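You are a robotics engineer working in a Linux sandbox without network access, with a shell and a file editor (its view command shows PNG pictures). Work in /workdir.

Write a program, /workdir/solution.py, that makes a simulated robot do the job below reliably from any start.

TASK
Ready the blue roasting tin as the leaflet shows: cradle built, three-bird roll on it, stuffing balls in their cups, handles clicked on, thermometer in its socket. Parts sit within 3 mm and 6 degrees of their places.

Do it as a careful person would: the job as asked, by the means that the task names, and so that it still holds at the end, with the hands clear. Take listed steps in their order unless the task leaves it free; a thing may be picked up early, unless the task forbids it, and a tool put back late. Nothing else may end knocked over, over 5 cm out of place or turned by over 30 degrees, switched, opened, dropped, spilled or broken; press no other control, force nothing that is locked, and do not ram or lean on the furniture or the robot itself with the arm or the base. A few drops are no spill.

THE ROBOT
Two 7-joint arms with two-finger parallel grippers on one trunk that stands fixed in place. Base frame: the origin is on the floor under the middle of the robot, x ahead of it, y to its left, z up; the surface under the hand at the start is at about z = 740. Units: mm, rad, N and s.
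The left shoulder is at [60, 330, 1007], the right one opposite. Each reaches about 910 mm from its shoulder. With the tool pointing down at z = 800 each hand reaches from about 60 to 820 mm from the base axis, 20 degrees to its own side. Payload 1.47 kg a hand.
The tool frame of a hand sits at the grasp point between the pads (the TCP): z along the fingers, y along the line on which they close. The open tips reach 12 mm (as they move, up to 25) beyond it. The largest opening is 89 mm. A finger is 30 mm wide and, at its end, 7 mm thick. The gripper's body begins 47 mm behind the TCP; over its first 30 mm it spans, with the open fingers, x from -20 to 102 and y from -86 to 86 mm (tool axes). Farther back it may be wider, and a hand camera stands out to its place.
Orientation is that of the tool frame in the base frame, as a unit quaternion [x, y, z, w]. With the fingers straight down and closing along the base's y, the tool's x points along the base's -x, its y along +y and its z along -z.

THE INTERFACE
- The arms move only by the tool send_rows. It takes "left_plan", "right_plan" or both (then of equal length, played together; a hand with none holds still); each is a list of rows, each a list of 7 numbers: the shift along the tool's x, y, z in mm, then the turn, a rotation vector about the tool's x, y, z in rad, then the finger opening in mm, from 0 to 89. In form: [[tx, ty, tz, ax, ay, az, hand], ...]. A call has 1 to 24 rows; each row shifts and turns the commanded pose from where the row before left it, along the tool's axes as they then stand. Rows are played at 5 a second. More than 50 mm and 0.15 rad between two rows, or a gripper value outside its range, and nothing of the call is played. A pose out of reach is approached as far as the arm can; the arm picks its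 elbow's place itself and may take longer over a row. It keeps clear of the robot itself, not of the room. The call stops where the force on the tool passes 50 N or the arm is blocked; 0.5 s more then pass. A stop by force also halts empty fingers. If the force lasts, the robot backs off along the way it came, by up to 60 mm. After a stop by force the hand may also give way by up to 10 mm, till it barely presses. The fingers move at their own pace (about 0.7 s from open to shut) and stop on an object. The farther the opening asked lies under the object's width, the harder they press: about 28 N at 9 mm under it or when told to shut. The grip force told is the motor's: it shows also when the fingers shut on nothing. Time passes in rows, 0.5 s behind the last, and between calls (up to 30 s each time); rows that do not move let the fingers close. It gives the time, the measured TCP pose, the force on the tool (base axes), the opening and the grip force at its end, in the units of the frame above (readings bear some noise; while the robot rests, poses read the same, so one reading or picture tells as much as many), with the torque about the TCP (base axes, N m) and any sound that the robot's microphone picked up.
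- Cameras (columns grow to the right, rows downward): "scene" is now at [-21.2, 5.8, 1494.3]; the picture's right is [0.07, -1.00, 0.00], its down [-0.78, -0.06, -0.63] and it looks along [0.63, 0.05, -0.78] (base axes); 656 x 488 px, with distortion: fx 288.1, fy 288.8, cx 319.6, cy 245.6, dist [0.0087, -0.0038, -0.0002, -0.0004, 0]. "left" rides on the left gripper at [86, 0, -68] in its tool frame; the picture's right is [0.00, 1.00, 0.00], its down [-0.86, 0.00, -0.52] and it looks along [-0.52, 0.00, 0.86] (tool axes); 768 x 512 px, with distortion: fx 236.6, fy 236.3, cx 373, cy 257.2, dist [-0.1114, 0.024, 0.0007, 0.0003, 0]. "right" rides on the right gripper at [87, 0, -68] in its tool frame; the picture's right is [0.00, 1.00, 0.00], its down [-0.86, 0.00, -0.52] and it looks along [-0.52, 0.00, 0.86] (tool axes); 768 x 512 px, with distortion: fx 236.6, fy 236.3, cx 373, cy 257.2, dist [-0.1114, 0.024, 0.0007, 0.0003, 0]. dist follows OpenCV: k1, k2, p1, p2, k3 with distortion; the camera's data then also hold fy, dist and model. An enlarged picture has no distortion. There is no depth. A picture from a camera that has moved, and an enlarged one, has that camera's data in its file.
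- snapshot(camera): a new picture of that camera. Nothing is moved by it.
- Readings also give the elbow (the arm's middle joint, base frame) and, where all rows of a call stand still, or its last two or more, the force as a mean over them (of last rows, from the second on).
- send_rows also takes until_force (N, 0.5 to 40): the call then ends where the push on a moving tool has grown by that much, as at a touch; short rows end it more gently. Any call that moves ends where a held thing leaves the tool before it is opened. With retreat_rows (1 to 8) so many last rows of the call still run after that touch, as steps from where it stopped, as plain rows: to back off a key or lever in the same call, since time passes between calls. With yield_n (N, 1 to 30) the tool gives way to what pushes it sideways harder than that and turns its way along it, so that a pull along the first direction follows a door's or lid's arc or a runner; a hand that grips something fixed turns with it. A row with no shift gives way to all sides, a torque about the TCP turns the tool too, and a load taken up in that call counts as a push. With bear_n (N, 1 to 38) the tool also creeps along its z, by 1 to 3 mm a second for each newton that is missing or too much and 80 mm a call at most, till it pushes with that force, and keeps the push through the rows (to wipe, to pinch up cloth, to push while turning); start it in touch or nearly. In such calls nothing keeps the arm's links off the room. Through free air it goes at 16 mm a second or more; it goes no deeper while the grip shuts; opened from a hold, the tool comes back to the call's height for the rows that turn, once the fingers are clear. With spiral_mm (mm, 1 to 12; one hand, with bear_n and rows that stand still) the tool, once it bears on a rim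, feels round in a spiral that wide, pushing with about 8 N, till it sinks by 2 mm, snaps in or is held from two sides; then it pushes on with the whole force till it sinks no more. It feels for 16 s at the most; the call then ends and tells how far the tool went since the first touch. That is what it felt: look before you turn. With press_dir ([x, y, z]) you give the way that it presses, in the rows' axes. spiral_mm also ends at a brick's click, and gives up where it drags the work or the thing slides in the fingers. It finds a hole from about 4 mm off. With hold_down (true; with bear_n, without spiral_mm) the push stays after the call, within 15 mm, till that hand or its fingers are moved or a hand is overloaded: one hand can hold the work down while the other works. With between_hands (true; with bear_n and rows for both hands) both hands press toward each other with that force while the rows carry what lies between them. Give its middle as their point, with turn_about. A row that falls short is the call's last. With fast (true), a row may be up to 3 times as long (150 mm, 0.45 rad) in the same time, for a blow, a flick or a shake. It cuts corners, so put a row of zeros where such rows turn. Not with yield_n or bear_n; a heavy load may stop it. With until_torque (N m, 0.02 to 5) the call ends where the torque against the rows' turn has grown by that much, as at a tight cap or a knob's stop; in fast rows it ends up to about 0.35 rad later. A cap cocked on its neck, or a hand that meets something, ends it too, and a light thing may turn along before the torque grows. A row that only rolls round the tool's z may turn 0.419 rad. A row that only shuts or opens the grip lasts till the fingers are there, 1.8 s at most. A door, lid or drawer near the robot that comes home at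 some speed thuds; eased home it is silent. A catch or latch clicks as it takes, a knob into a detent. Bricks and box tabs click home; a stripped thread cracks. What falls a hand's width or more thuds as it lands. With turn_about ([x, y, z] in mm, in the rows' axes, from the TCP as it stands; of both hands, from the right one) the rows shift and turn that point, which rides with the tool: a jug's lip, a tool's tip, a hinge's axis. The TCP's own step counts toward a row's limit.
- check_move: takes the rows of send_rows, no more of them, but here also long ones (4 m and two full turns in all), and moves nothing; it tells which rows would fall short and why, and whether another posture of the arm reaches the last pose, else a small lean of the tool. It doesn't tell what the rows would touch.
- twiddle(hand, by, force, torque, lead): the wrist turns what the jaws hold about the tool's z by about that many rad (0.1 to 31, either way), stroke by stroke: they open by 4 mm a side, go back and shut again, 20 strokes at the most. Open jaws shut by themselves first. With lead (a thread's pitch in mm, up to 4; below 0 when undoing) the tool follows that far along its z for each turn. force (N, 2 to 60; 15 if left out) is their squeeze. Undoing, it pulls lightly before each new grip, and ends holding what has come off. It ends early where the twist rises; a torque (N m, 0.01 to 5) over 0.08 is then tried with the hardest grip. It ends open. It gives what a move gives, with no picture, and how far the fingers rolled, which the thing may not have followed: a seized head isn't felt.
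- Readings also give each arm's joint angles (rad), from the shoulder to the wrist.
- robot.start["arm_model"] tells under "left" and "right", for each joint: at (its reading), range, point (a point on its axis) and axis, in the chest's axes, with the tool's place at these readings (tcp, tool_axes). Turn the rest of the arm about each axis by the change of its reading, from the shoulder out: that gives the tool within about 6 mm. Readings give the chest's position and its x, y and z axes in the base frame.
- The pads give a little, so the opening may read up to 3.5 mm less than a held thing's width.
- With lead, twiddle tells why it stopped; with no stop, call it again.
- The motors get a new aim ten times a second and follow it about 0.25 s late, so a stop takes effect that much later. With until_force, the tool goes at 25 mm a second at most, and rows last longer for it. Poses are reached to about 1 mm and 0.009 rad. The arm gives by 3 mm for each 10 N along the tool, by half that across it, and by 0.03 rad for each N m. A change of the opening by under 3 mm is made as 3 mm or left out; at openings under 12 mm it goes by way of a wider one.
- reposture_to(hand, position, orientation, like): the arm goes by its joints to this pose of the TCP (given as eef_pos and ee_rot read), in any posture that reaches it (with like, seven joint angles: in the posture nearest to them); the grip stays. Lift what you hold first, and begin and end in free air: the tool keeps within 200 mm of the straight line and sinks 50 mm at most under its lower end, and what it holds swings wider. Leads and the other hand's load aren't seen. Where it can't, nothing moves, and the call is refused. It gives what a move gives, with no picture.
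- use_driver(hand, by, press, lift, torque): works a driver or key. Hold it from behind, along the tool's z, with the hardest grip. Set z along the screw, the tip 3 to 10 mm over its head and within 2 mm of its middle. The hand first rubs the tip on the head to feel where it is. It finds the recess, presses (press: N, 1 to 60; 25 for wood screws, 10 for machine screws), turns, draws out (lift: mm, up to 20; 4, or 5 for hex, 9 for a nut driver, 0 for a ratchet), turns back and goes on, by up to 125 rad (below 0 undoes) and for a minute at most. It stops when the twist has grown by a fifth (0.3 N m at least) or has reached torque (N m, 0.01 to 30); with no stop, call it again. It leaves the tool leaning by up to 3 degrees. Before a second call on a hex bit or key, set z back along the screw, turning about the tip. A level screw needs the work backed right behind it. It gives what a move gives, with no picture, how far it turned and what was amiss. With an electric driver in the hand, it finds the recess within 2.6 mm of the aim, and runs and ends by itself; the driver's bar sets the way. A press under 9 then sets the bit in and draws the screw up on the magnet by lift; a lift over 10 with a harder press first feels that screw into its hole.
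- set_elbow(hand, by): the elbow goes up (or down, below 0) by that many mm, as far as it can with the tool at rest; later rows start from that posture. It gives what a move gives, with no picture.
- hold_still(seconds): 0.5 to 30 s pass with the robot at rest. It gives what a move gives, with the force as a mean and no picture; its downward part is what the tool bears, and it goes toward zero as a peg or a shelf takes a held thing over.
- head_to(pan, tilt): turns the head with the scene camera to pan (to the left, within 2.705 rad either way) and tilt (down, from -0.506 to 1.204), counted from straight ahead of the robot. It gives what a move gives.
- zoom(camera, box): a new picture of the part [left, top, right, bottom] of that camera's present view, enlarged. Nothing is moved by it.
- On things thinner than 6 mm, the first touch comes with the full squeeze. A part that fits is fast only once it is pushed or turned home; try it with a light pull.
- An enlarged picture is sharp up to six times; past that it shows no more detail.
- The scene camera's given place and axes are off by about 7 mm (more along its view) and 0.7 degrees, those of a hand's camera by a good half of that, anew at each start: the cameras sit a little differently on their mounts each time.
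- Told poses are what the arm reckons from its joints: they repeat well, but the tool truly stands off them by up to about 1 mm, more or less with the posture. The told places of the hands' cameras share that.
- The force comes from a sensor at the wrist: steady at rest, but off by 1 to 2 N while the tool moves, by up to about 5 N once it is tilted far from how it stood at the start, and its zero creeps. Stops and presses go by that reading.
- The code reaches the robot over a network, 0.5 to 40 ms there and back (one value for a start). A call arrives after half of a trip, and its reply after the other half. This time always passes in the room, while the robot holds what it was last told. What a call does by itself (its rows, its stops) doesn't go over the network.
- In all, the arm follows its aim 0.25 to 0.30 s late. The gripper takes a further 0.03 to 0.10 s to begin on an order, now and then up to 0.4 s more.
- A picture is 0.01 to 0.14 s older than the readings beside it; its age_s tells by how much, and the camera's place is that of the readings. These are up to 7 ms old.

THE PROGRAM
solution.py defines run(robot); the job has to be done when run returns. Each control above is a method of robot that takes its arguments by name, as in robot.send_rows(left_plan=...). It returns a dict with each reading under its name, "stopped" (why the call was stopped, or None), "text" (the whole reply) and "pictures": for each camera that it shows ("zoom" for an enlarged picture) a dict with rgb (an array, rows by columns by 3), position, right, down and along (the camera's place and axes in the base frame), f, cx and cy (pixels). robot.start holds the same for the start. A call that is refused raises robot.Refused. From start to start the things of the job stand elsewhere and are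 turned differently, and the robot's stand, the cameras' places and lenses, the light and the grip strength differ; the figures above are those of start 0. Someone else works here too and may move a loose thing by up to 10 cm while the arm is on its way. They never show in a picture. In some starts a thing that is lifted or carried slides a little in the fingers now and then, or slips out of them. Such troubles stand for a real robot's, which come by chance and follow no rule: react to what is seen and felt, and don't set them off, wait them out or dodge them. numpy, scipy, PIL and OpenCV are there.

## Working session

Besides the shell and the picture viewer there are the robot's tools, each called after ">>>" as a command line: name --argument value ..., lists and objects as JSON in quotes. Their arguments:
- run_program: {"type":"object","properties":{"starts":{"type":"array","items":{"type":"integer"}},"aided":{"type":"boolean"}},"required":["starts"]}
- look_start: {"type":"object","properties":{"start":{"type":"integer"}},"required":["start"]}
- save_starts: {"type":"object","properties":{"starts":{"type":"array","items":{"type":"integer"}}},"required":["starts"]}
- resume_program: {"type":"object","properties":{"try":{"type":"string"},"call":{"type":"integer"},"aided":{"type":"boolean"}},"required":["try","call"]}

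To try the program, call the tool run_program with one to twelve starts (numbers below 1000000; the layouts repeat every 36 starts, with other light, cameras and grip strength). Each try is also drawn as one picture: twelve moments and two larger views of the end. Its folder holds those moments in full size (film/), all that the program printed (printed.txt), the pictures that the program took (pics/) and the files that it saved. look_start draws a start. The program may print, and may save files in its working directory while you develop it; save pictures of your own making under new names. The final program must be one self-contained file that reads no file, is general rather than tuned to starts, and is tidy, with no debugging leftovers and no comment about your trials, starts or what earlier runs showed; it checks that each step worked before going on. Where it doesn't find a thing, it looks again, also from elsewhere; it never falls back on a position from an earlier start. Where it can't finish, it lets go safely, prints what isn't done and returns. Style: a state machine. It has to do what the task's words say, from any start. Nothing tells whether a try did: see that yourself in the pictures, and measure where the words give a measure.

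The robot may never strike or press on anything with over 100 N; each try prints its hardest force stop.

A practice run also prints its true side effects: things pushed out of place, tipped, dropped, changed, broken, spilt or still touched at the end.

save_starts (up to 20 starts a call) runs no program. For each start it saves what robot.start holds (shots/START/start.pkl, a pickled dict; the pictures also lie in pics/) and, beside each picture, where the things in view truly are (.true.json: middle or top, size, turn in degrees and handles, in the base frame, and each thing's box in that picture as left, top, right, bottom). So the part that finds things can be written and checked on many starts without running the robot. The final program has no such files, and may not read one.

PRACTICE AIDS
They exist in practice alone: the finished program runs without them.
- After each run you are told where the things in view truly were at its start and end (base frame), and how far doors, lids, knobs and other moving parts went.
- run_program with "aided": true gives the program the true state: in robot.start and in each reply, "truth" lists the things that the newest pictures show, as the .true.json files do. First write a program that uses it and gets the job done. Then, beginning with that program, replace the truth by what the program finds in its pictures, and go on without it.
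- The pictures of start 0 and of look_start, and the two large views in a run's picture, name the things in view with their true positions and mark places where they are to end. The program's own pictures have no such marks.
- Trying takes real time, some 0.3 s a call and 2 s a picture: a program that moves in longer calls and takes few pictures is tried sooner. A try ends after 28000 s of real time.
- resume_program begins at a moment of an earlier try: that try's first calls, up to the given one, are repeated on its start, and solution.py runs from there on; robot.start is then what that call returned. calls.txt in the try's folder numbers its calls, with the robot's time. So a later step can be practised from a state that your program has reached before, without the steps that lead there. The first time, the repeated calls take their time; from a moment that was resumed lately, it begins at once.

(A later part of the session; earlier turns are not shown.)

```bash
cd /workdir && cat src/27_kinds.py src/30_picture.py
```

```text
def fingertips(gap):
    """How far the fingertips reach beyond the tool's origin at an opening."""
    return np.sqrt(55 ** 2 - (gap / 2 - 9) ** 2) - 30


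@dataclass(eq=False)
class Grip:
    """A pose of the tool in a thing's frame, and how wide the thing is there. A rough grip only serves to shift it."""

    pose: np.ndarray
    width: float
    cost: float
    rough: bool


@dataclass(eq=False)
class Kind:
    """A sort of thing.

    rests: the ways it lies on a floor at z = 0, under the sign by which it is then first noticed.
    period: the turn on the floor after which it looks the same. proof: the least support that counts as seen.
    twins: moves that leave it the same. The fingers come wider than a grip's width by margin, shut under it by bite (food
    only so far that it keeps no dent) and let go by slack. squashed: how it looks in the fingers, if they change it.
    sidestep leads from one close look at it to the next (tool axes)."""

    name: str
    shape: Shape
    rests: dict
    period: float
    colour: str = ""
    proof: float = 0.4
    count: int = 1
    twins: list = ()
    grips: list = ()
    margin: float = 10.0
    bite: float = 10.0
    slack: float = 10.0
    squashed: "Kind" = None
    spin_axis: int = None
    sidestep: tuple = (0, 45, 0)


@dataclass(eq=False)
class Thing:
    kind: Kind
    pose: np.ndarray

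    @property
    def skin(self):
        return carry(self.pose, self.kind.shape.skin)

    @property
    def solids(self):
        return self.kind.shape.solids_at(self.pose)


def grips(width, depth, pitches=(0,), rolls=(0,), offsets=(0,), at=np.eye(4), cost=0.0, rough=False):
    """Grips from above that close along y, the fingertips depth beyond the point at."""
    return [Grip(at @ turn(X, 180) @ turn(Y, pitch) @ turn(X, roll) @ shift(offset, 0, depth - fingertips(width)),
                 width, cost + 0.03 * abs(offset) + 0.01 * abs(roll), rough)
            for pitch, roll, offset in itertools.product(pitches, rolls, offsets)]


def spins(axis, angles, flips=(np.eye(4),)):
    return [turn(axis, angle) @ flip for angle in angles for flip in flips]


ROOM = Kind("table", room_shape(), {}, 360)
LEAFLET = Kind("leaflet", leaflet_shape(), {}, 360)
TIN = Kind("tin", tin_shape(), {"blue": [np.eye(4)]}, 180, "blue", 0.3)
TRAY = Kind("tray", tray_shape(), {"white": [np.eye(4)]}, 90, "white")
STAND = Kind("stand", stand_shape(), {"brown": [np.eye(4)]}, 0, "brown", 0.5)
FRAME = Kind("frame", frame_shape(), {"rack": [shift(0, 0, 8)]}, 180, proof=0.36, count=2, twins=HALF_TURNS,
             grips=grips(6, 0, (0, 8, 16, -8, -16), at=flat(0, 0, 19, 90)), margin=14, slack=14)
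ROD = Kind("rod", rod_shape(), {"rack": [shift(0, 0, 19.5)], "lines": [shift(0, 0, 6)]}, 180, proof=0.28, count=5,
           twins=spins(X, range(-30, 31, 5), HALF_TURNS), grips=grips(6.5, 4, (0, 10, -10, 20, -20)),
           margin=9, slack=9, spin_axis=0)
ROLL = Kind("roll", roll_shape(), {"meat": [shift(0, 0, 28.3)]}, 180, "meat", 0.3,
            twins=spins(X, range(-20, 21, 5), HALF_TURNS), grips=grips(55.5, 8, (0, 10, -10, 20, -20)),
            margin=15, bite=9, slack=8, spin_axis=0,
            squashed=Kind("squashed roll", squashed_roll_shape(), {}, 180, proof=0.3, spin_axis=0))
BALL = Kind("ball", Sphere(15.5), {"crust": [shift(0, 0, 15.3)]}, 0, "crust", 0.45, count=8,
            twins=spins(Z, range(0, 360, 15)),
            grips=grips(31, 5, (0, 4, 7, 10, 16, 23, 30, -10), (0, 8, -8), (0, 4, -4))
            + grips(31, 3.5, (0, 4, 7, 10, 20), (15, -15), (0, 4), cost=0.5) + grips(31, 5, (38, 45), rough=True),
            margin=11, bite=3, slack=6, sidestep=(-70, 0, 0))
HANDLE = Kind("handle", handle_shape(), {"red": [shift(0, 0, 7.5)]}, 180, "red", count=2, twins=HALF_TURNS,
              grips=grips(18, 0, (0, 10, -10, 20, -20))
              + grips(18, 0, (0, 20, -20), (10, -10, 15, -15, 20, -20), rough=True), slack=1.5)
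THERMOMETER = Kind("thermometer", thermometer_shape(),
                   {"corners": [shift(0, 0, 19.4) @ turn(Y, 90), shift(0, 0, 20.5) @ turn(Y, 74.7)]}, 360, proof=0.28,
                   twins=spins(Z, range(0, 360, 10)),
                   grips=grips(39, 6, (0, 10, 20, 30))
                   + grips(39, 7, (-22, -30, -38, -45, -52), offsets=(0, 6), cost=0.5)
                   + grips(39, 7, (36, 42, 48), offsets=(0, -6, 6), cost=0.5)
                   + grips(39, 5, (60, -60, 75, -75, 90, -90, 105, -105, 120, -120), rough=True)
                   + grips(13, -7, (0, 20, -20), at=turn(X, 90), rough=True),
                   margin=11, slack=5, spin_axis=2)


class Rack:
    """The rack in which all the parts of a kind lie side by side: its own kind, their kind as one row, their slots."""

    def __init__(self, kind, shape, slots):
        self.kind, row = Kind("rack", shape, {}, 180), Shape()
        self.slots = [slot @ kind.rests["rack"][0] for slot in slots]
        for slot in self.slots:
            row.add(kind.shape, slot)
        self.row = Kind(kind.name + "s", row, {"rack": [np.eye(4)]}, 180, proof=kind.proof)


RACKS = {FRAME: Rack(FRAME, rack_shape((45, 50), (17, 31), 21), [shift(x) for x in (-24, 24)]),
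         ROD: Rack(ROD, rack_shape((70, 77), (55, 65), 24), [shift(0, y) for y in range(-64, 65, 32)])}


@dataclass(eq=False)
class Place:
    """Where a part belongs in the tin's frame. It goes in from entry mm above; part is what sits there."""

    kind: Kind
    pose: np.ndarray
    entry: float
    part: Thing = None


def leaflet_steps():
    """The places of all parts, in the leaflet's order. Places in one list may be filled in any order."""
    rods = [Place(ROD, shift(0, y, TIN_FLOOR + z), 14) for y, z in NOTCHES]
    return [[Place(FRAME, shift(x, 0, TIN_FLOOR), 20) for x in (SLOT_X, -SLOT_X)],
            rods[:1], rods[1:3], rods[3:],
            [Place(ROLL, shift(0, 0, TIN_FLOOR + 60), 3)],
            [Place(BALL, shift(x, y, TIN_FLOOR + 15.3), 3) for x, y in CUPS],
            [Place(HANDLE, flat(x, 0, TIN_FLOOR + 75.2 + 7.5, 90), 12) for x in (SLOT_X, -SLOT_X)],
            [Place(THERMOMETER, shift(SOCKET_X, 0, TIN_FLOOR + 63), 14)]]


# ---------------------------------------------------------------- pictures and model fitting

def camera_pose(data):
    T = shift(*data["position"])
    u, _, v = np.linalg.svd(np.array([data["right"], data["down"], data["along"]]).T)
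    T[:3, :3] = u @ v
    return T


class Picture:
    """An enlarged, undistorted picture. screens are solids (base frame) that may stand in the way."""

    def __init__(self, data, mount=np.eye(4)):
        self.rgb = np.ascontiguousarray(data["rgb"])
        self.told = camera_pose(data)
        self.pose = self.told @ mount
        self.f, self.centre = data["f"], np.array([data["cx"], data["cy"]])
        self.screens = self.fingers = []
        self.size = np.array(self.rgb.shape[1::-1])
        self.tone = cv2.GaussianBlur(np.log(self.rgb.astype(np.float32) + 25), (0, 0), 0.9)
        self.fields = {}

    @property
    def eye(self):
        return self.pose[:3, 3]

    def project(self, points, pose=None):
        local = carry(inverse(self.pose if pose is None else pose), points)
        return self.f * local[..., :2] / np.maximum(local[..., 2:], 1.0) + self.centre

    def rays(self, pixels):
        pixels = (np.asarray(pixels, float) - self.centre) / self.f
        return unit(np.concatenate([pixels, np.ones_like(pixels[..., :1])], -1)) @ self.pose[:3, :3].T

    def at_height(self, pixels, z):
        rays = self.rays(pixels)
        return self.eye + rays * (z - self.eye[2]) / np.minimum(rays[..., 2:], -0.02)

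    def scale(self, point):
        """Pixels per mm at a point."""
        return self.f / max((point - self.eye) @ self.pose[:3, 2], 10.0)

    def shows(self, pixels, border=4):
        return ((pixels >= border) & (pixels < self.size - border)).all(-1)

    def field(self, blur):
        """Edge direction as a doubled-angle complex number: 1 long on a clear edge, 0 on a plain surface."""
        blur = round(blur * 2) / 2
        if blur not in self.fields:
            if blur:
                field = cv2.GaussianBlur(self.field(0).view(np.float32).reshape(*self.size[::-1], 2), (0, 0), blur)
            else:
                gx, gy = (cv2.Sobel(self.tone, -1, *d, scale=0.125) for d in ((1, 0), (0, 1)))
                xx, yy, xy = (cv2.GaussianBlur((a * b).sum(2), (0, 0), 0.7) for a, b in ((gx, gx), (gy, gy), (gx, gy)))
                floor = 8 * np.median((xx + yy)[::4, ::4]) + 2e-4
                field = np.dstack([xx - yy, 2 * xy]) / (xx + yy + floor)[..., None]
            self.fields[blur] = np.ascontiguousarray(field, np.float32).view(np.complex64)[..., 0]
        return self.fields[blur]

    def outline(self, shape, T, most=None, framed=True):
        """The shape's edges that this picture shows: points (shape frame), pixels and normals."""
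        eye = carry(inverse(T), self.eye)
        points, tangents = shape.edges(eye)
        pixels = self.project(carry(T, points))
        keep = (self.shows(pixels) | (not framed)) & (np.abs((unit(points - eye) * tangents).sum(1)) < 0.95)
        keep[keep] = ~hidden(points[keep], eye, shape.solids)
        keep[keep] = ~hidden(carry(T, points[keep]), self.eye, self.screens, 1.0)
        index = np.flatnonzero(keep)
        if most and len(index) > most:
            index = index[np.linspace(0, len(index) - 1, most).astype(int)]
        along = unit(self.project(carry(T, points[index] + 0.2 * tangents[index])) - pixels[index])
        return points[index], pixels[index], along[:, ::-1] * [-1, 1]

    def agreement(self, pixels, normals, blur=0.0):
        """Per edge point: 1 where the picture has an edge in that direction, about 0 elsewhere."""
        u, v = np.moveaxis(np.clip(np.rint(pixels), 0, self.size - 1).astype(np.int32), -1, 0)
        return (self.field(blur)[v, u] * (normals[..., 0] - 1j * normals[..., 1]) ** 2).real * self.shows(pixels, 1)

    def matches(self, shape, T, reach):
        """For each shown edge point, the picture's edge across it, at most reach pixels away."""
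        points, pixels, normals = self.outline(shape, T)
        if not len(points):
            return points, pixels, normals, np.zeros(0)
        steps = np.arange(-int(reach) - 3, int(reach) + 3.01, 0.5)
        profile = 0
        for side in (-2, 0, 2):
            grid = ((pixels + side * normals[:, ::-1] * [1, -1])[:, None] + steps[:, None] * normals[:, None])
            profile = profile + cv2.remap(self.tone, grid.astype(np.float32), None, cv2.INTER_LINEAR,
                                          borderMode=cv2.BORDER_REPLICATE) / 3
        slope = np.linalg.norm(profile[:, 4:] - profile[:, :-4], axis=2) / 2
        steps = steps[3:-3]
        left, middle, right = slope[:, :-2], slope[:, 1:-1], slope[:, 2:]
        merit = np.sqrt(middle) * np.exp(-0.5 * (steps / reach) ** 2) * ((middle >= left) & (middle > right))
        row, best = np.arange(len(points)), merit.argmax(1)
        left, middle, right = left[row, best], middle[row, best], right[row, best]
        offset = steps[best] + 0.25 * (right - left) / np.maximum(2 * middle - left - right, 1e-6)
        found = pixels + offset[:, None] * normals
        weight = self.agreement(found, normals).clip(0) * (merit[row, best] > 0)
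        keep = weight > 0.15
        return points[keep], found[keep], normals[keep], weight[keep]


def from_above(pictures, low, high, scale=1.25):
    """Pictures from one place, joined into one that looks straight down on the table between low and high."""
    eye = pictures[0].eye
    data = dict(position=eye, right=-Y, down=-X, along=-Z, f=scale * (eye[2] - TABLE),
                cx=scale * (high[1] - eye[1]), cy=scale * (high[0] - eye[0]))
    size = (int(scale * (high[1] - low[1])), int(scale * (high[0] - low[0])))

    def lens(f, cx, cy):
        return np.array([[f, 0, cx], [0, f, cy], [0, 0, 1.0]])

    rays = camera_pose(data)[:3, :3] @ np.linalg.inv(lens(data["f"], data["cx"], data["cy"]))
    total = np.zeros((*size[::-1], 4), np.float32)
    for picture in pictures:
        across, down = (np.minimum(np.arange(n), np.arange(n)[::-1]).clip(2, 40) - 2 for n in picture.size)
        weight = (np.outer(down, across)[..., None] ** 2).astype(np.float32)
        layer = cv2.warpPerspective(np.dstack([picture.rgb * weight, weight]),
                                    lens(picture.f, *picture.centre) @ picture.pose[:3, :3].T @ rays, size,
                                    flags=cv2.INTER_LINEAR | cv2.WARP_INVERSE_MAP)
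        total += layer
    return Picture(dict(data, rgb=(total[..., :3] / np.maximum(total[..., 3:], 1e-3)).astype(np.uint8)))


def misfit(picture, match, T, camera=None):
    """Robust residuals (pixels) of matched edges for a pose of the shape, and of the camera."""
    points, pixels, normals, weight = match
    error = ((picture.project(carry(T, points), camera) - pixels) * normals).sum(1)
    return np.sign(error) * np.sqrt(weight * np.log1p(error ** 2))


def support(pictures, shape, T):
    """How much of the shape's outline the pictures bear out, from 0 to 1."""
    values = np.concatenate([p.agreement(*p.outline(shape, T)[1:]) for p in pictures])
    return values.sum() / (len(values) + 8)


def search(pictures, shape, T, span, grain=0.7):
    """The best pose within span (mm and degrees along and about the shape's axes) of T, coarse to fine."""
    span = np.array(span, float)
    random = np.random.default_rng(0)
    size = np.sqrt((shape.edges(carry(inverse(T), pictures[0].eye))[0] ** 2).mean(0))
    lever = np.r_[1, 1, 1, np.radians(np.sqrt((size ** 2).sum() - size ** 2)).clip(0.1)]
    views = [(p, *p.outline(shape, T, 260)) for p in pictures]
    views = [view for view in views if len(view[1])]
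    if not views:
        return T
    step = grain
    while np.prod(np.ceil(2 * span * lever / step).clip(1)) > 5000:
        step *= 1.15
    counts = np.ceil(2 * span * lever / step).clip(1).astype(int)
    trials = np.array(list(itertools.product(*[(np.arange(n) + 0.5) / n * 2 - 1 for n in counts]))) * span
    while True:
        turns = Rotation.from_rotvec(trials[:, 3:], degrees=True).as_matrix().astype(np.float32)
        score = 0
        for picture, points, _, normals in views:
            M = (inverse(picture.pose) @ T).astype(np.float32)
            local = points.astype(np.float32) @ (M[:3, :3] @ turns).transpose(0, 2, 1) + carry(M, trials[:, None, :3])
            pixels = picture.f * local[..., :2] / np.maximum(local[..., 2:], 1) + picture.centre
            blur = min(0.4 * step * picture.scale(T[:3, 3]), 14)
            score = score + picture.agreement(pixels, normals, blur).sum(1)
        best = trials[np.argsort(-score)[:30]]
        if step <= grain:
            return T @ twist(best[0])
        spread = np.minimum(0.8 * step / lever, span)
        trials = np.r_[best, (best[:, None] + random.uniform(-1, 1, (len(best), 40, 6)) * spread).reshape(-1, 6)]
        step *= 0.55


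def refine(pictures, shape, T, span, prior=None):
    """T fitted to the edges nearby; it stays near prior, the more so the smaller span is."""
    span = np.array(span, float)
    free = span > 0
    prior = T if prior is None else prior
    v = untwist(inverse(prior) @ T)

    def pose(values):
        v[free] = values
        return prior @ twist(v)

    for reach in (1.2, 0.8, 0.6):
        found = [(p, p.matches(shape, T, max(1.5, reach * p.scale(T[:3, 3])))) for p in pictures]
        result = least_squares(lambda values: np.concatenate(
            [misfit(p, m, pose(values)) for p, m in found] + [4 * values / span[free]]),
            v[free].copy(), method="lm", max_nfev=80, ftol=1e-4)
        T = pose(result.x)
    return T


def locate(pictures, shape, T, span, grain=0.7):
    """The pose near T that fits the pictures best, and its support."""
    T = refine(pictures, shape, search(pictures, shape, T, span, grain), span, T)
    return T, support(pictures, shape, T)
```

```bash
cd /workdir && cat src/35_find.py src/40_arm.py src/50_hand.py
```

```text
# ---------------------------------------------------------------- finding things on the table

def morph(mask, operation, size):
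    return cv2.morphologyEx(mask.astype(np.uint8), operation, np.ones((size, size), np.uint8)) > 0


class Overview:
    """A picture from above, with colour masks. What has been accounted for is wiped from it."""

    def __init__(self, picture):
        self.picture, self.whole = copy.copy(picture), picture
        self.free = np.ones(picture.rgb.shape[:2], bool)
        self.wipe(morph(picture.rgb.max(2) == 0, cv2.MORPH_DILATE, 9))
        red, green, blue = np.moveaxis(cv2.GaussianBlur(picture.tone, (0, 0), 1.2), 2, 0)
        tints = np.stack([red - blue, green - (red + blue) / 2, (red + green + blue) / 3])
        plain = self.free & (np.abs(tints[0] - np.median(tints[0][self.free])) < 0.1)
        warm, green, light = tints - np.median(tints[:, plain], axis=1)[:, None, None]
        brown = morph((warm > 0.12) & (green > -0.17) & (green < -0.005) & (light < -0.1), cv2.MORPH_OPEN, 3)
        self.masks = {
            "blue": morph(morph(warm < -0.25, cv2.MORPH_OPEN, 5), cv2.MORPH_CLOSE, 110),
            "white": morph(light > 0.15, cv2.MORPH_CLOSE, 50),
            "red": morph((green < -0.17) & (warm > 0.35), cv2.MORPH_CLOSE, 9),
            "brown": morph(brown, cv2.MORPH_CLOSE, 9),
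            "rack": morph(morph(brown, cv2.MORPH_CLOSE, 35), cv2.MORPH_DILATE, 21),
            "crust": (warm > 0.2) & (green > -0.03) & (green < 0.11) & (light < 0.35),
            "meat": morph((warm > 0.17) & (np.abs(green) < 0.07) & (light > 0.05), cv2.MORPH_CLOSE, 7),
            "tinted": morph((warm > 0.2) | (np.abs(green) > 0.07), cv2.MORPH_OPEN, 5)}

    def wipe(self, mask):
        self.free &= ~mask
        self.picture.fields = {0: self.picture.field(0) * self.free}

    def cover(self, thing):
        mask = np.zeros(self.free.shape, np.uint8)
        cv2.fillConvexPoly(mask, cv2.convexHull(self.picture.project(thing.skin).astype(np.int32)), 1)
        self.wipe(morph(mask, cv2.MORPH_DILATE, 7))

    def sample(self, mask, points):
        pixels = self.picture.project(points)
        u, v = np.moveaxis(np.clip(np.rint(pixels), 0, self.picture.size - 1).astype(np.int32), -1, 0)
        return mask[v, u] & self.picture.shows(pixels, 0)

    def seeds(self, kind, sign):
        """The pixels on which the origin of such a thing could be."""
        if sign == "lines":
            return np.abs(self.picture.field(7)) > 0.12
        if sign == "corners":
            mixed = cv2.GaussianBlur(np.abs(self.picture.field(1)), (0, 0), 13) - np.abs(self.picture.field(13))
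            return mixed > max(0.05, 1.6 * np.median(mixed[self.free]))
        breadth = np.median(np.ptp(kind.shape.skin, axis=0)) if sign == kind.colour else 0
        return morph(self.masks[sign] & self.free, cv2.MORPH_ERODE, int(breadth * 0.4) + 1)

    def leads(self, kind, sign, rests, low, high):
        """Rough poses between low and high at which the picture looks like this kind of thing, the best first."""
        picture, shape, seeds = self.picture, kind.shape, self.seeds(kind, sign)
        middle, size = shape.skin.mean(0), np.ptp(shape.skin, axis=0).max()
        step = max(3.0, size / 55)
        yaws = np.linspace(0, kind.period, int(np.radians(kind.period) * size / 3 / step) + 1, endpoint=False)
        grid = np.stack(np.meshgrid(np.arange(low[0], high[0], step), np.arange(low[1], high[1], step), [TABLE]), -1)
        grid, leads = grid.reshape(-1, 3), []
        for rest in rests:
            origins = grid[self.sample(seeds, grid + rest[:3, 3])]
            tiles = np.floor((origins[:, :2] - low) / 260) @ [100, 1]
            for tile, yaw in itertools.product(np.unique(tiles), yaws):
                spots = origins[tiles == tile]
                T = flat(*spots.mean(0), yaw) @ rest
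                offsets = (spots - spots.mean(0))[:, None]
                points, _, normals = picture.outline(shape, T, 70, framed=False)
                scores = picture.agreement(picture.project(carry(T, points) + offsets), normals,
                                           0.4 * step * picture.scale(spots[0])).sum(1) / max(len(points), 1)
                if kind.colour:
                    inner = carry(T, 0.85 * shape.skin[::len(shape.skin) // 30] + 0.15 * middle)
                    scores *= self.sample(self.masks[kind.colour], inner + offsets).mean(1)
                for _ in range(kind.count + 1):
                    k = scores.argmax()
                    leads.append((scores[k], shift(*offsets[k, 0]) @ T))
                    scores[np.linalg.norm(offsets[:, 0] - offsets[k, 0], axis=1) < 14] = -1
        return [T for score, T in sorted(leads, key=lambda lead: -lead[0]) if score > 0.25 * kind.proof]

    def hunt(self, kind, low, high, count=1, others=(), wipe=True):
        """Up to count things of a kind, clear of each other and of the others. The usual ways to lie come first."""
        things = []
        for sign, rests in kind.rests.items():
            tried, wanted = {}, count - len(things)
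            for T in self.leads(kind, sign, rests, np.array(low), np.array(high)) if wanted else ():
                if len(tried) < 2 * wanted + 3 and not any(overlap(Thing(kind, T), other)
                                                           for other in (*tried, *things, *others)):
                    T, proof = locate([self.picture], kind.shape, T, level_span(T, 5, 5 * bool(kind.period)), 1.0)
                    tried[Thing(kind, T)] = proof
            log(kind.name, sign, [round(float(v), 2) for v in tried.values()])  #dev
            for thing in sorted(tried, key=tried.get, reverse=True):
                if len(things) < count and tried[thing] > kind.proof and not any(overlap(thing, t) for t in things):
                    things.append(thing)
            for thing in things if wipe else ():
                self.cover(thing)
        return things

    def lumps(self):
        """Points on whatever coloured things are left: the flat brown racks, and the rest as tall as it may be."""
        picture = self.picture
        pixels = np.stack(np.meshgrid(*(np.arange(2, n, 5) for n in picture.size)), -1).reshape(-1, 2)
        racks = morph(self.masks["brown"] & self.free, cv2.MORPH_OPEN, 13)
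        spots = picture.at_height(pixels, TABLE + 7)
        points = [spots[self.sample(racks, spots)]]
        other = morph(morph(self.masks["tinted"] & self.free & ~self.masks["rack"], cv2.MORPH_OPEN, 9),
                      cv2.MORPH_CLOSE, 15)
        spots = picture.at_height(pixels, TABLE)
        for _ in range(12):
            spots = spots[self.sample(other, spots)] + [0, 0, 6]
            points.append(spots)
        return np.concatenate(points)


def level_span(T, slide, spin, rise=0.0, tilt=0.0):
    """A span for locate: slide and spin on the floor, rise and tilt off it."""
    span = np.repeat([slide, tilt], 3).astype(float)
    upward = np.abs(T[2, :3]).argmax()
    span[upward], span[3 + upward] = rise, spin
    return span


def overlap(a, b):
    """Whether two things would take up the same room."""
    if np.linalg.norm(a.pose[:3, 3] - b.pose[:3, 3]) > 300:
        return False
    return (cKDTree(b.skin).query(a.skin[::3], distance_upper_bound=6)[0] < 6).mean() > 0.08


def ball_in(picture, centre):
    """The ray to the middle of the ball near centre, its outline (mm, about the middle) and how sure that is."""
    warmth = cv2.GaussianBlur(picture.tone[..., 0] - picture.tone[..., 2], (0, 0), 0.35 * picture.scale(centre))
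    angles = np.radians(np.arange(0, 360, 6))
    spokes, distance = np.c_[np.cos(angles), np.sin(angles)], np.linalg.norm(centre - picture.eye)
    for reach in (12, 6, 3, 3):
        disc = axes_pose(centre, picture.pose[:3, 0], centre - picture.eye)
        radii = np.arange(15.6 - reach - 1, 15.6 + reach + 1, 0.1)
        points = centre + (spokes @ disc[:3, :2].T)[:, None] * radii[:, None]
        pixels = picture.project(points)
        profile = cv2.remap(warmth, pixels.astype(np.float32), None, cv2.INTER_LINEAR, borderMode=cv2.BORDER_REPLICATE)
        drop = profile[:, :-20] - profile[:, 20:]
        rows, best = np.arange(len(angles)), drop.argmax(1)
        shown = picture.shows(pixels[rows, best + 20]) & ~hidden(points[:, len(radii) // 2], picture.eye,
                                                                 picture.screens, 1.0)
        good = shown & (drop[rows, best] > 0.08)
        if good.sum() < 15:
            return disc[:3, 2], spokes * 15.6, 0.0
        rim = spokes[good] * radii[best[good] + 10, None]
        fit = least_squares(lambda v: np.r_[np.linalg.norm(rim - v[:2], axis=1) - v[2], (v[2] - 15.6) * (reach > 3) * 9],
                            [0, 0, 15.6], loss="cauchy", f_scale=1.5)
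        centre = picture.eye + distance * unit(carry(disc, (*fit.x[:2], 0)) - picture.eye)
    close = np.abs(fit.fun[:-1]) < 2.2
    return unit(centre - picture.eye), (rim - fit.x[:2])[close], close.sum() / shown.sum() * (abs(fit.x[2] - 15.6) < 2)


def locate_ball(pictures, T, span):
    """Like locate, for the lumpy balls: where the rays to their middles meet."""
    weights, sums, proofs = np.diag((0.4 / np.maximum(span[:3], 0.05)) ** 2), np.zeros(3), []
    for picture in pictures:
        ray, _, proof = ball_in(picture, T[:3, 3])
        across = (np.eye(3) - np.outer(ray, ray)) * (proof > BALL.proof)
        weights, sums = weights + across, sums + across @ (picture.eye - T[:3, 3])
        proofs.append(proof)
    return shift(*np.linalg.solve(weights, sums)) @ T, max(proofs)


def calibrate(pictures, poses, prior, slack):
    """The mount of the camera that took these pictures of the tin, and the tin's pose.

    poses are the tin's poses as each picture has it; slack (mm, degrees) is how far the tin may be from prior."""
    v, slack = np.zeros(12), np.r_[6, 6, 12, 0.7, 0.7, 0.7, slack]
    for reach in (1.2, 1.0, 0.7, 0.6):
        found = [(p, p.matches(TIN.shape, T, max(1.5, reach * p.scale(T[:3, 3])))) for p, T in zip(pictures, poses)]
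        v = least_squares(lambda v: np.concatenate(
            [misfit(p, m, prior @ twist(v[6:] * slack[6:]), p.told @ twist(v[:6] * slack[:6])) for p, m in found]
            + [2 * v]), v, method="lm", max_nfev=900, ftol=1e-5).x
        mount, tin = twist(v[:6] * slack[:6]), prior @ twist(v[6:] * slack[6:])
        poses = [tin] * len(pictures)
        for picture in pictures:
            picture.pose = picture.told @ mount
    return mount, tin


# ---------------------------------------------------------------- what an arm can reach, and the room it needs

def shoulder(side):
    return np.array([60.0, 330.0 * side, 1007.0])


def dot(a, b):
    return (a * b).sum(-1)


def posture(side, T):
    """Joint angles with the elbow up, and the places of elbow and wrist, for tool poses T (any leading axes)."""
    upper, fore, upper_bend, fore_bend = 297.7, 351.2, 0.177, 0.223
    x, z = T[..., :3, 0], T[..., :3, 2]
    flange = T[..., :3, 3] - 247 * z - shoulder(side)
    forearm = unit(flange * [1, 1, 0])
    for _ in range(6):
        offset = unit(forearm - z * dot(forearm, z)[..., None])
        wrist = flange - 76 * offset
        span, outward = np.linalg.norm(wrist, axis=-1), unit(wrist * [1, 1, 0])
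        rise = np.arcsin(wrist[..., 2] / span)
        at_shoulder = np.arccos(((upper ** 2 + span ** 2 - fore ** 2) / (2 * upper * span)).clip(-1, 1))
        at_wrist = np.arccos(((fore ** 2 + span ** 2 - upper ** 2) / (2 * fore * span)).clip(-1, 1))
        pitch = (rise - at_wrist - fore_bend)[..., None]
        forearm = outward * np.cos(pitch) + Z * np.sin(pitch)

    def angle(a, b, axis):
        return np.arctan2(dot(np.cross(a, b), axis), dot(a, b))

    joints = np.stack([-side * angle(X, outward, Z), np.pi / 2 - rise - at_shoulder - upper_bend, 0 * span,
                       upper_bend + fore_bend + at_shoulder + at_wrist,
                       -side * angle(np.cross(Z, outward), np.cross(forearm, z), forearm),
                       np.arccos(dot(forearm, z).clip(-1, 1)), -side * angle(offset, x, z)], -1)
    lift = (rise + at_shoulder)[..., None]
    return joints, shoulder(side) + upper * (outward * np.cos(lift) + Z * np.sin(lift)), shoulder(side) + wrist


def strain(side, T, slack=0.0):
    """How awkward tool poses are for the arm; infinite where it can't take them. slack eases the limits."""
    joints = posture(side, T)[0]
    inward, q = joints[..., 0], np.moveaxis(np.abs(joints), -1, 0)
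    able = ((inward < 1.3 + slack) & (q[3] > 0.66 - slack) & (q[3] < 2.9) & (q[4] < 1.9 + slack)
            & (q[5] > 0.3 - slack) & (q[5] < 2.6) & (q[6] < 2.75 + slack))
    cost = (2.5 * (inward - 0.6).clip(0) + 6 * (0.95 - q[3]).clip(0) + 0.3 * q[4] + 3 * (0.6 - q[5]).clip(0)
            + 0.1 * q[6] + 2 * (q[6] - 1.9).clip(0))
    return np.where(able, cost, np.inf)


def finger_boxes(gap):
    """Boxes (low and high corner, tool frame) round the finger on the +y side: pad, backing and links."""
    y, tip = gap / 2, fingertips(gap)
    return np.array([[(-15, y, tip - 45), (15, y + 7, tip)],
                     [(-9, y, tip - 45), (9, y + 13, tip - 9)],
                     [(-15, max(y - 20, 0), -47), (15, y + 18, tip - 41)],
                     [(-9, y, -80), (9, y + 34, tip - 51)],
                     [(-9, y, -85), (9, min(y + 52, 86), tip - 60)]])


BODY_BOXES = np.array([[(-20, 0, -85), (25, 52, -47)], [(-38, 0, -170), (38, 52, -85)],
                       [(-56, 0, -126), (0, 20, -83)], [(68, 0, -105), (106, 20, -58)],
                       [(25, 0, -135), (90, 12, -88)]], float)


def box_distance(points, boxes):
    outside = np.maximum(boxes[:, None, 0] - points, points - boxes[:, None, 1])
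    return np.sqrt((outside.clip(0) ** 2).sum(-1)) + outside.max(-1).clip(None, 0)


def link_distance(points, a, b):
    along = ((points - a) @ (b - a) / ((b - a) @ (b - a))).clip(0, 1)
    return np.linalg.norm(points - a - along[:, None] * (b - a), axis=1)


class Clutter:
    """Points on everything that hand and arm have to keep clear of."""

    FAR = 30.0

    def __init__(self, points):
        points = points[np.unique(np.rint(points / 1.5) @ [1e8, 1e4, 1], return_index=True)[1]]
        self.points = points[points[:, 2] > TABLE + 2]
        self.tall = self.points[self.points[:, 2] > TABLE + 60]
        self.tree = cKDTree(self.points)
        self.patches = {}

    def gap_to(self, points):
        return min(self.tree.query(points, distance_upper_bound=self.FAR)[0].min(), self.FAR)

    def near(self, point):
        cell = tuple(np.rint(point / 30) * 30)
        if cell not in self.patches:
            self.patches[cell] = self.points[self.tree.query_ball_point(cell, 185)]
        return self.patches[cell]

    def round_hand(self, T, gap, most=FAR):
        """Free space round the gripper at pose T."""
        boxes = np.r_[finger_boxes(gap), BODY_BOXES]
        slope = T[2, :3]
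        lowest = ((T[2, 3] + boxes[:, :, 0] * slope[0]).min(1) + (boxes[:, :, 2] * slope[2]).min(1)
                  - boxes[:, 1, 1] * abs(slope[1]))
        x, y, z = local = T[:3, :3].T @ (self.near(carry(T, (20, 0, -65))) - T[:3, 3]).T
        np.abs(y, out=y)
        half = np.where(z > -47 + most, 15, np.where(x > 0, 106, 56))
        local = local[:, (z < 25 + most) & (np.abs(x) < half + most) & (y < min(gap / 2 + 52, 86) + most)]
        return min(box_distance(local.T, boxes).min(initial=most), 2 * (lowest.min() - TABLE))

    def round_arm(self, side, T):
        """Free space round the wrist and the forearm."""
        _, elbow, wrist = posture(side, T)
        neck, flange = carry(T, [(0, 0, -185), (0, 0, -255)])
        links = (neck, flange, 50), (flange, wrist, 62), (wrist, elbow, 84)
        return min(min(link_distance(self.tall, a, b).min(initial=1e3), min(a[2], b[2]) - TABLE) - radius
                   for a, b, radius in links)

    def round(self, side, T, gap, most=FAR):
        return min(self.round_hand(T, gap, most), self.round_arm(side, T) / 2)


def tool_pose(place, yaw, lean=(0.0, 0.0)):
    """Fingers down, the camera's side toward yaw; lean (degrees along x and y) swings the fingertips that way."""
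    return twist([*place, lean[1], -lean[0], 0]) @ turn(Z, yaw) @ turn(X, 180)


def tool_angles(T):
    """The yaw and lean of tool_pose."""
    lean = unit(T[:2, 2]) * np.degrees(np.arccos(np.clip(-T[2, 2], -1, 1)))
    return yaw_of(inverse(tool_pose((0, 0, 0), 0, lean) @ turn(X, 180)) @ T), lean


def raised(T, by):
    return shift(0, 0, by) @ T


def sweep(side, A, B):
    """Poses in a straight line from A to B, with the wrist turning the way that keeps it off its stop."""
    ends = []
    for T in (A, B):
        yaw, lean = tool_angles(T)
        x, y = T[:2, 3] - shoulder(side)[:2]
        bearing = np.degrees(np.arctan2(y, x))
        ends.append(np.r_[T[:3, 3], bearing + wrap(yaw - bearing), lean])
    change = ends[1] - ends[0]
    count = int(max(np.linalg.norm(change[:3]) / 20, np.linalg.norm(change[3:]) / 6)) + 2
    return np.array([tool_pose(v[:3], v[3], v[4:]) for v in np.linspace(*ends, count)])


# ---------------------------------------------------------------- cameras and hands

class Camera:
    """Takes enlarged pictures; mount corrects the camera's told pose."""

    def __init__(self, robot, name):
        self.robot, self.name = robot, name
        self.lens = robot.start["pictures"][name]
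        self.mount = np.eye(4)

    def picture(self, pose, points):
        """A picture that holds the points, with the camera at pose."""
        size = np.array(self.lens["rgb"].shape[1::-1])
        local = carry(inverse(pose @ self.mount), points)
        plane = (local[:, :2] / np.maximum(local[:, 2:], 10)).clip(-1.6, 1.6)
        square = (plane ** 2).sum(1, keepdims=True).clip(0, 2.5)
        k1, k2 = self.lens.get("dist", (0, 0))[:2]
        pixels = self.lens["f"] * plane * (1 + k1 * square + k2 * square ** 2) + [self.lens["cx"], self.lens["cy"]]
        low, high = pixels.min(0).clip(0, size), pixels.max(0).clip(0, size)
        half = size * np.clip(((high - low) / size).max(), 1 / 6, 0.98) / 2
        middle = ((low + high) / 2).clip(half, size - half)
        box = [int(v) for v in np.r_[middle - half, middle + half]]
        picture = Picture(self.robot.zoom(camera=self.name, box=box)["pictures"]["zoom"], self.mount)
        _CALLS[1] += 1; picture.number = _CALLS[1] - 1; _CALLS[0] += 1; log("    zoom", picture.number, box)  #dev
        return picture


def paced(path, speed):
    """One pose a row along the path; fast moves ease in and out."""
    steps = np.array([untwist(inverse(A) @ B) for A, B in zip(path, path[1:])])
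    lengths = np.maximum(np.linalg.norm(steps[:, :3], axis=1), 5.5 * np.linalg.norm(steps[:, 3:], axis=1)) + 1e-6
    marks = np.r_[0, np.cumsum(lengths)]
    pace = np.ones(int(np.ceil(marks[-1] * 5 / speed)))
    if speed > 60 and marks[-1] > 8:
        pace = np.r_[0.25, 0.6, pace[1:], 0.6, 0.25]
    poses = []
    for mark in np.cumsum(pace) / pace.sum() * marks[-1]:
        k = min(np.searchsorted(marks, mark), len(steps)) - 1
        poses.append(path[k] @ twist(steps[k] * (mark - marks[k]) / lengths[k]))
    return poses


class Hand:
    """One arm with its gripper and camera. aim is the commanded pose, pose the measured one."""

    def __init__(self, robot, name):
        self.robot, self.name = robot, name
        self.side = 1 if name == "left" else -1
        self.camera = Camera(robot, name)
        self.note(robot.start)
        self.aim, self.opening = self.pose, min(self.gap, 89.0)
        self.parked = False
        self.camera_on_tool = inverse(self.pose) @ camera_pose(self.camera.lens)
        self.rest = tool_pose((230, 360, 1200) if self.side > 0 else (260, -450, 1170), 0)

    def note(self, reply):
        def read(key):
            return np.array(reply[f"{self.name}_{key}"], float)

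        self.pose = shift(*read("eef_pos"))
        self.pose[:3, :3] = Rotation.from_quat(read("ee_rot")).as_matrix()
        self.force, self.torque, self.joints = read("ft_force"), read("wrist_torque"), read("joint angles")
        self.gap, self.squeeze, self.elbow = float(read("finger_gap")), float(read("gripper_force")), read("elbow")
        self.stopped = reply["stopped"]
        self.snapped = any(line.startswith("heard") and "snap" in line for line in reply["text"].splitlines())
        log_reply(self, reply)  #dev

    def play(self, poses, **options):
        """Passes through the poses, one a row. False if the move was cut short."""
        for first in range(0, len(poses), 24):
            path = [self.aim, *poses[first:first + 24]]
            steps = [untwist(inverse(A) @ B) for A, B in zip(path, path[1:])]
            rows = [[*step[:3].tolist(), *np.radians(step[3:]).tolist(), float(self.opening)] for step in steps]
            log("play", len(rows), options)  #dev
            self.aim = path[-1]  #dev
            self.note(self.robot.send_rows(**{self.name + "_plan": rows}, **options))
            self.aim = path[-1]
            if self.stopped:
                passed = (A @ twist(step * share) for A, step in zip(path, steps) for share in np.linspace(0, 1, 21))
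                self.aim = min(passed, key=lambda T: sum(apart(T, self.pose)))
            if self.stopped or "until_force" not in options:
                self.track()
            if self.stopped:
                return False
        return True

    def track(self):
        """Rows are relative, so aim can drift from what the arm is really told: this keeps it near the measured pose."""
        error = untwist(inverse(self.aim) @ self.pose).reshape(2, 3)
        excess = (np.linalg.norm(error, axis=1, keepdims=True) - [[1.0], [0.55]]).clip(0)
        self.aim = self.aim @ twist((unit(error) * excess).ravel())

    def follow(self, legs, speed=200.0, **options):
        """Moves along the legs (lists of poses) at up to speed, in mm/s."""
        poses = [self.aim]
        for leg in legs:
            poses += paced([poses[-1], *leg], speed)
        return self.play(poses[1:] + poses[-1:] * (not options), **options)

    def go(self, T, speed=120.0, **options):
        return self.follow([[T]], speed, **options)

    def feel(self, T, speed, force):
        """Moves to T, unless it meets something first. True if it did."""
        speed = max(speed, apart(self.aim, T)[0] / 4.6)
        return not self.go(T, speed, until_force=force)

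    def press(self, force):
        """Pushes straight down in short steps till something snaps or the force is reached, and eases off again.

        The arm gives outward as it pushes, so the aim is drawn in to match. True if something snapped."""
        aim, start, free, snapped = self.aim, self.pose[:3, 3], self.force, False
        outward = unit((start - shoulder(self.side))[:2])
        for _ in range(16):
            if snapped or self.force[2] - free[2] > force:
                break
            aside = 0.3 * (self.force - free)[:2] - 0.5 * (self.pose[:3, 3] - start)[:2] - 0.75 * outward
            self.play([shift(*aside, -2.5) @ self.aim], until_force=40)
            snapped = self.snapped
        self.follow([[raised(aim, self.pose[2, 3] - start[2])]], 30, until_force=40)
        return snapped

    def settle(self, T, within=0.25):
        """Goes to T and corrects what the arm falls short by sideways."""
        self.go(T, 60)
        for _ in range(4):
            error = T[:2, 3] - self.pose[:2, 3]
            if np.linalg.norm(error) > within:
                self.go(shift(*0.8 * error) @ self.aim)

    def open_to(self, opening):
        self.opening = float(np.clip(opening, 0, 89))
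        self.play([self.aim])

    def swing_to(self, T):
        """Goes to T by the joints, into the elbow-up posture."""
        try:
            self.note(self.robot.reposture_to(hand=self.name, position=T[:3, 3].tolist(),
                                              orientation=Rotation.from_matrix(T[:3, :3]).as_quat().tolist(),
                                              like=posture(self.side, T)[0].tolist()))
        except self.robot.Refused as refusal:
            log("REFUSED", refusal)  #dev
            return False
        self.aim = self.pose if self.stopped else T
        return not self.stopped

    def picture(self, points):
        """A picture of the points. It also tells where the tool stood, and the fingers as solids."""
        picture = self.camera.picture(self.pose @ self.camera_on_tool, points)
        picture.tool = picture.told @ inverse(self.camera_on_tool)
        fingers = Shape(mesh=100.0)
        for (low, high), k in itertools.product(finger_boxes(self.gap), (1, -1)):
            fingers.box(low * [1, k, 1], high * [1, k, 1])
        picture.screens = picture.fingers = list(fingers.solids_at(picture.tool))
        return picture
```

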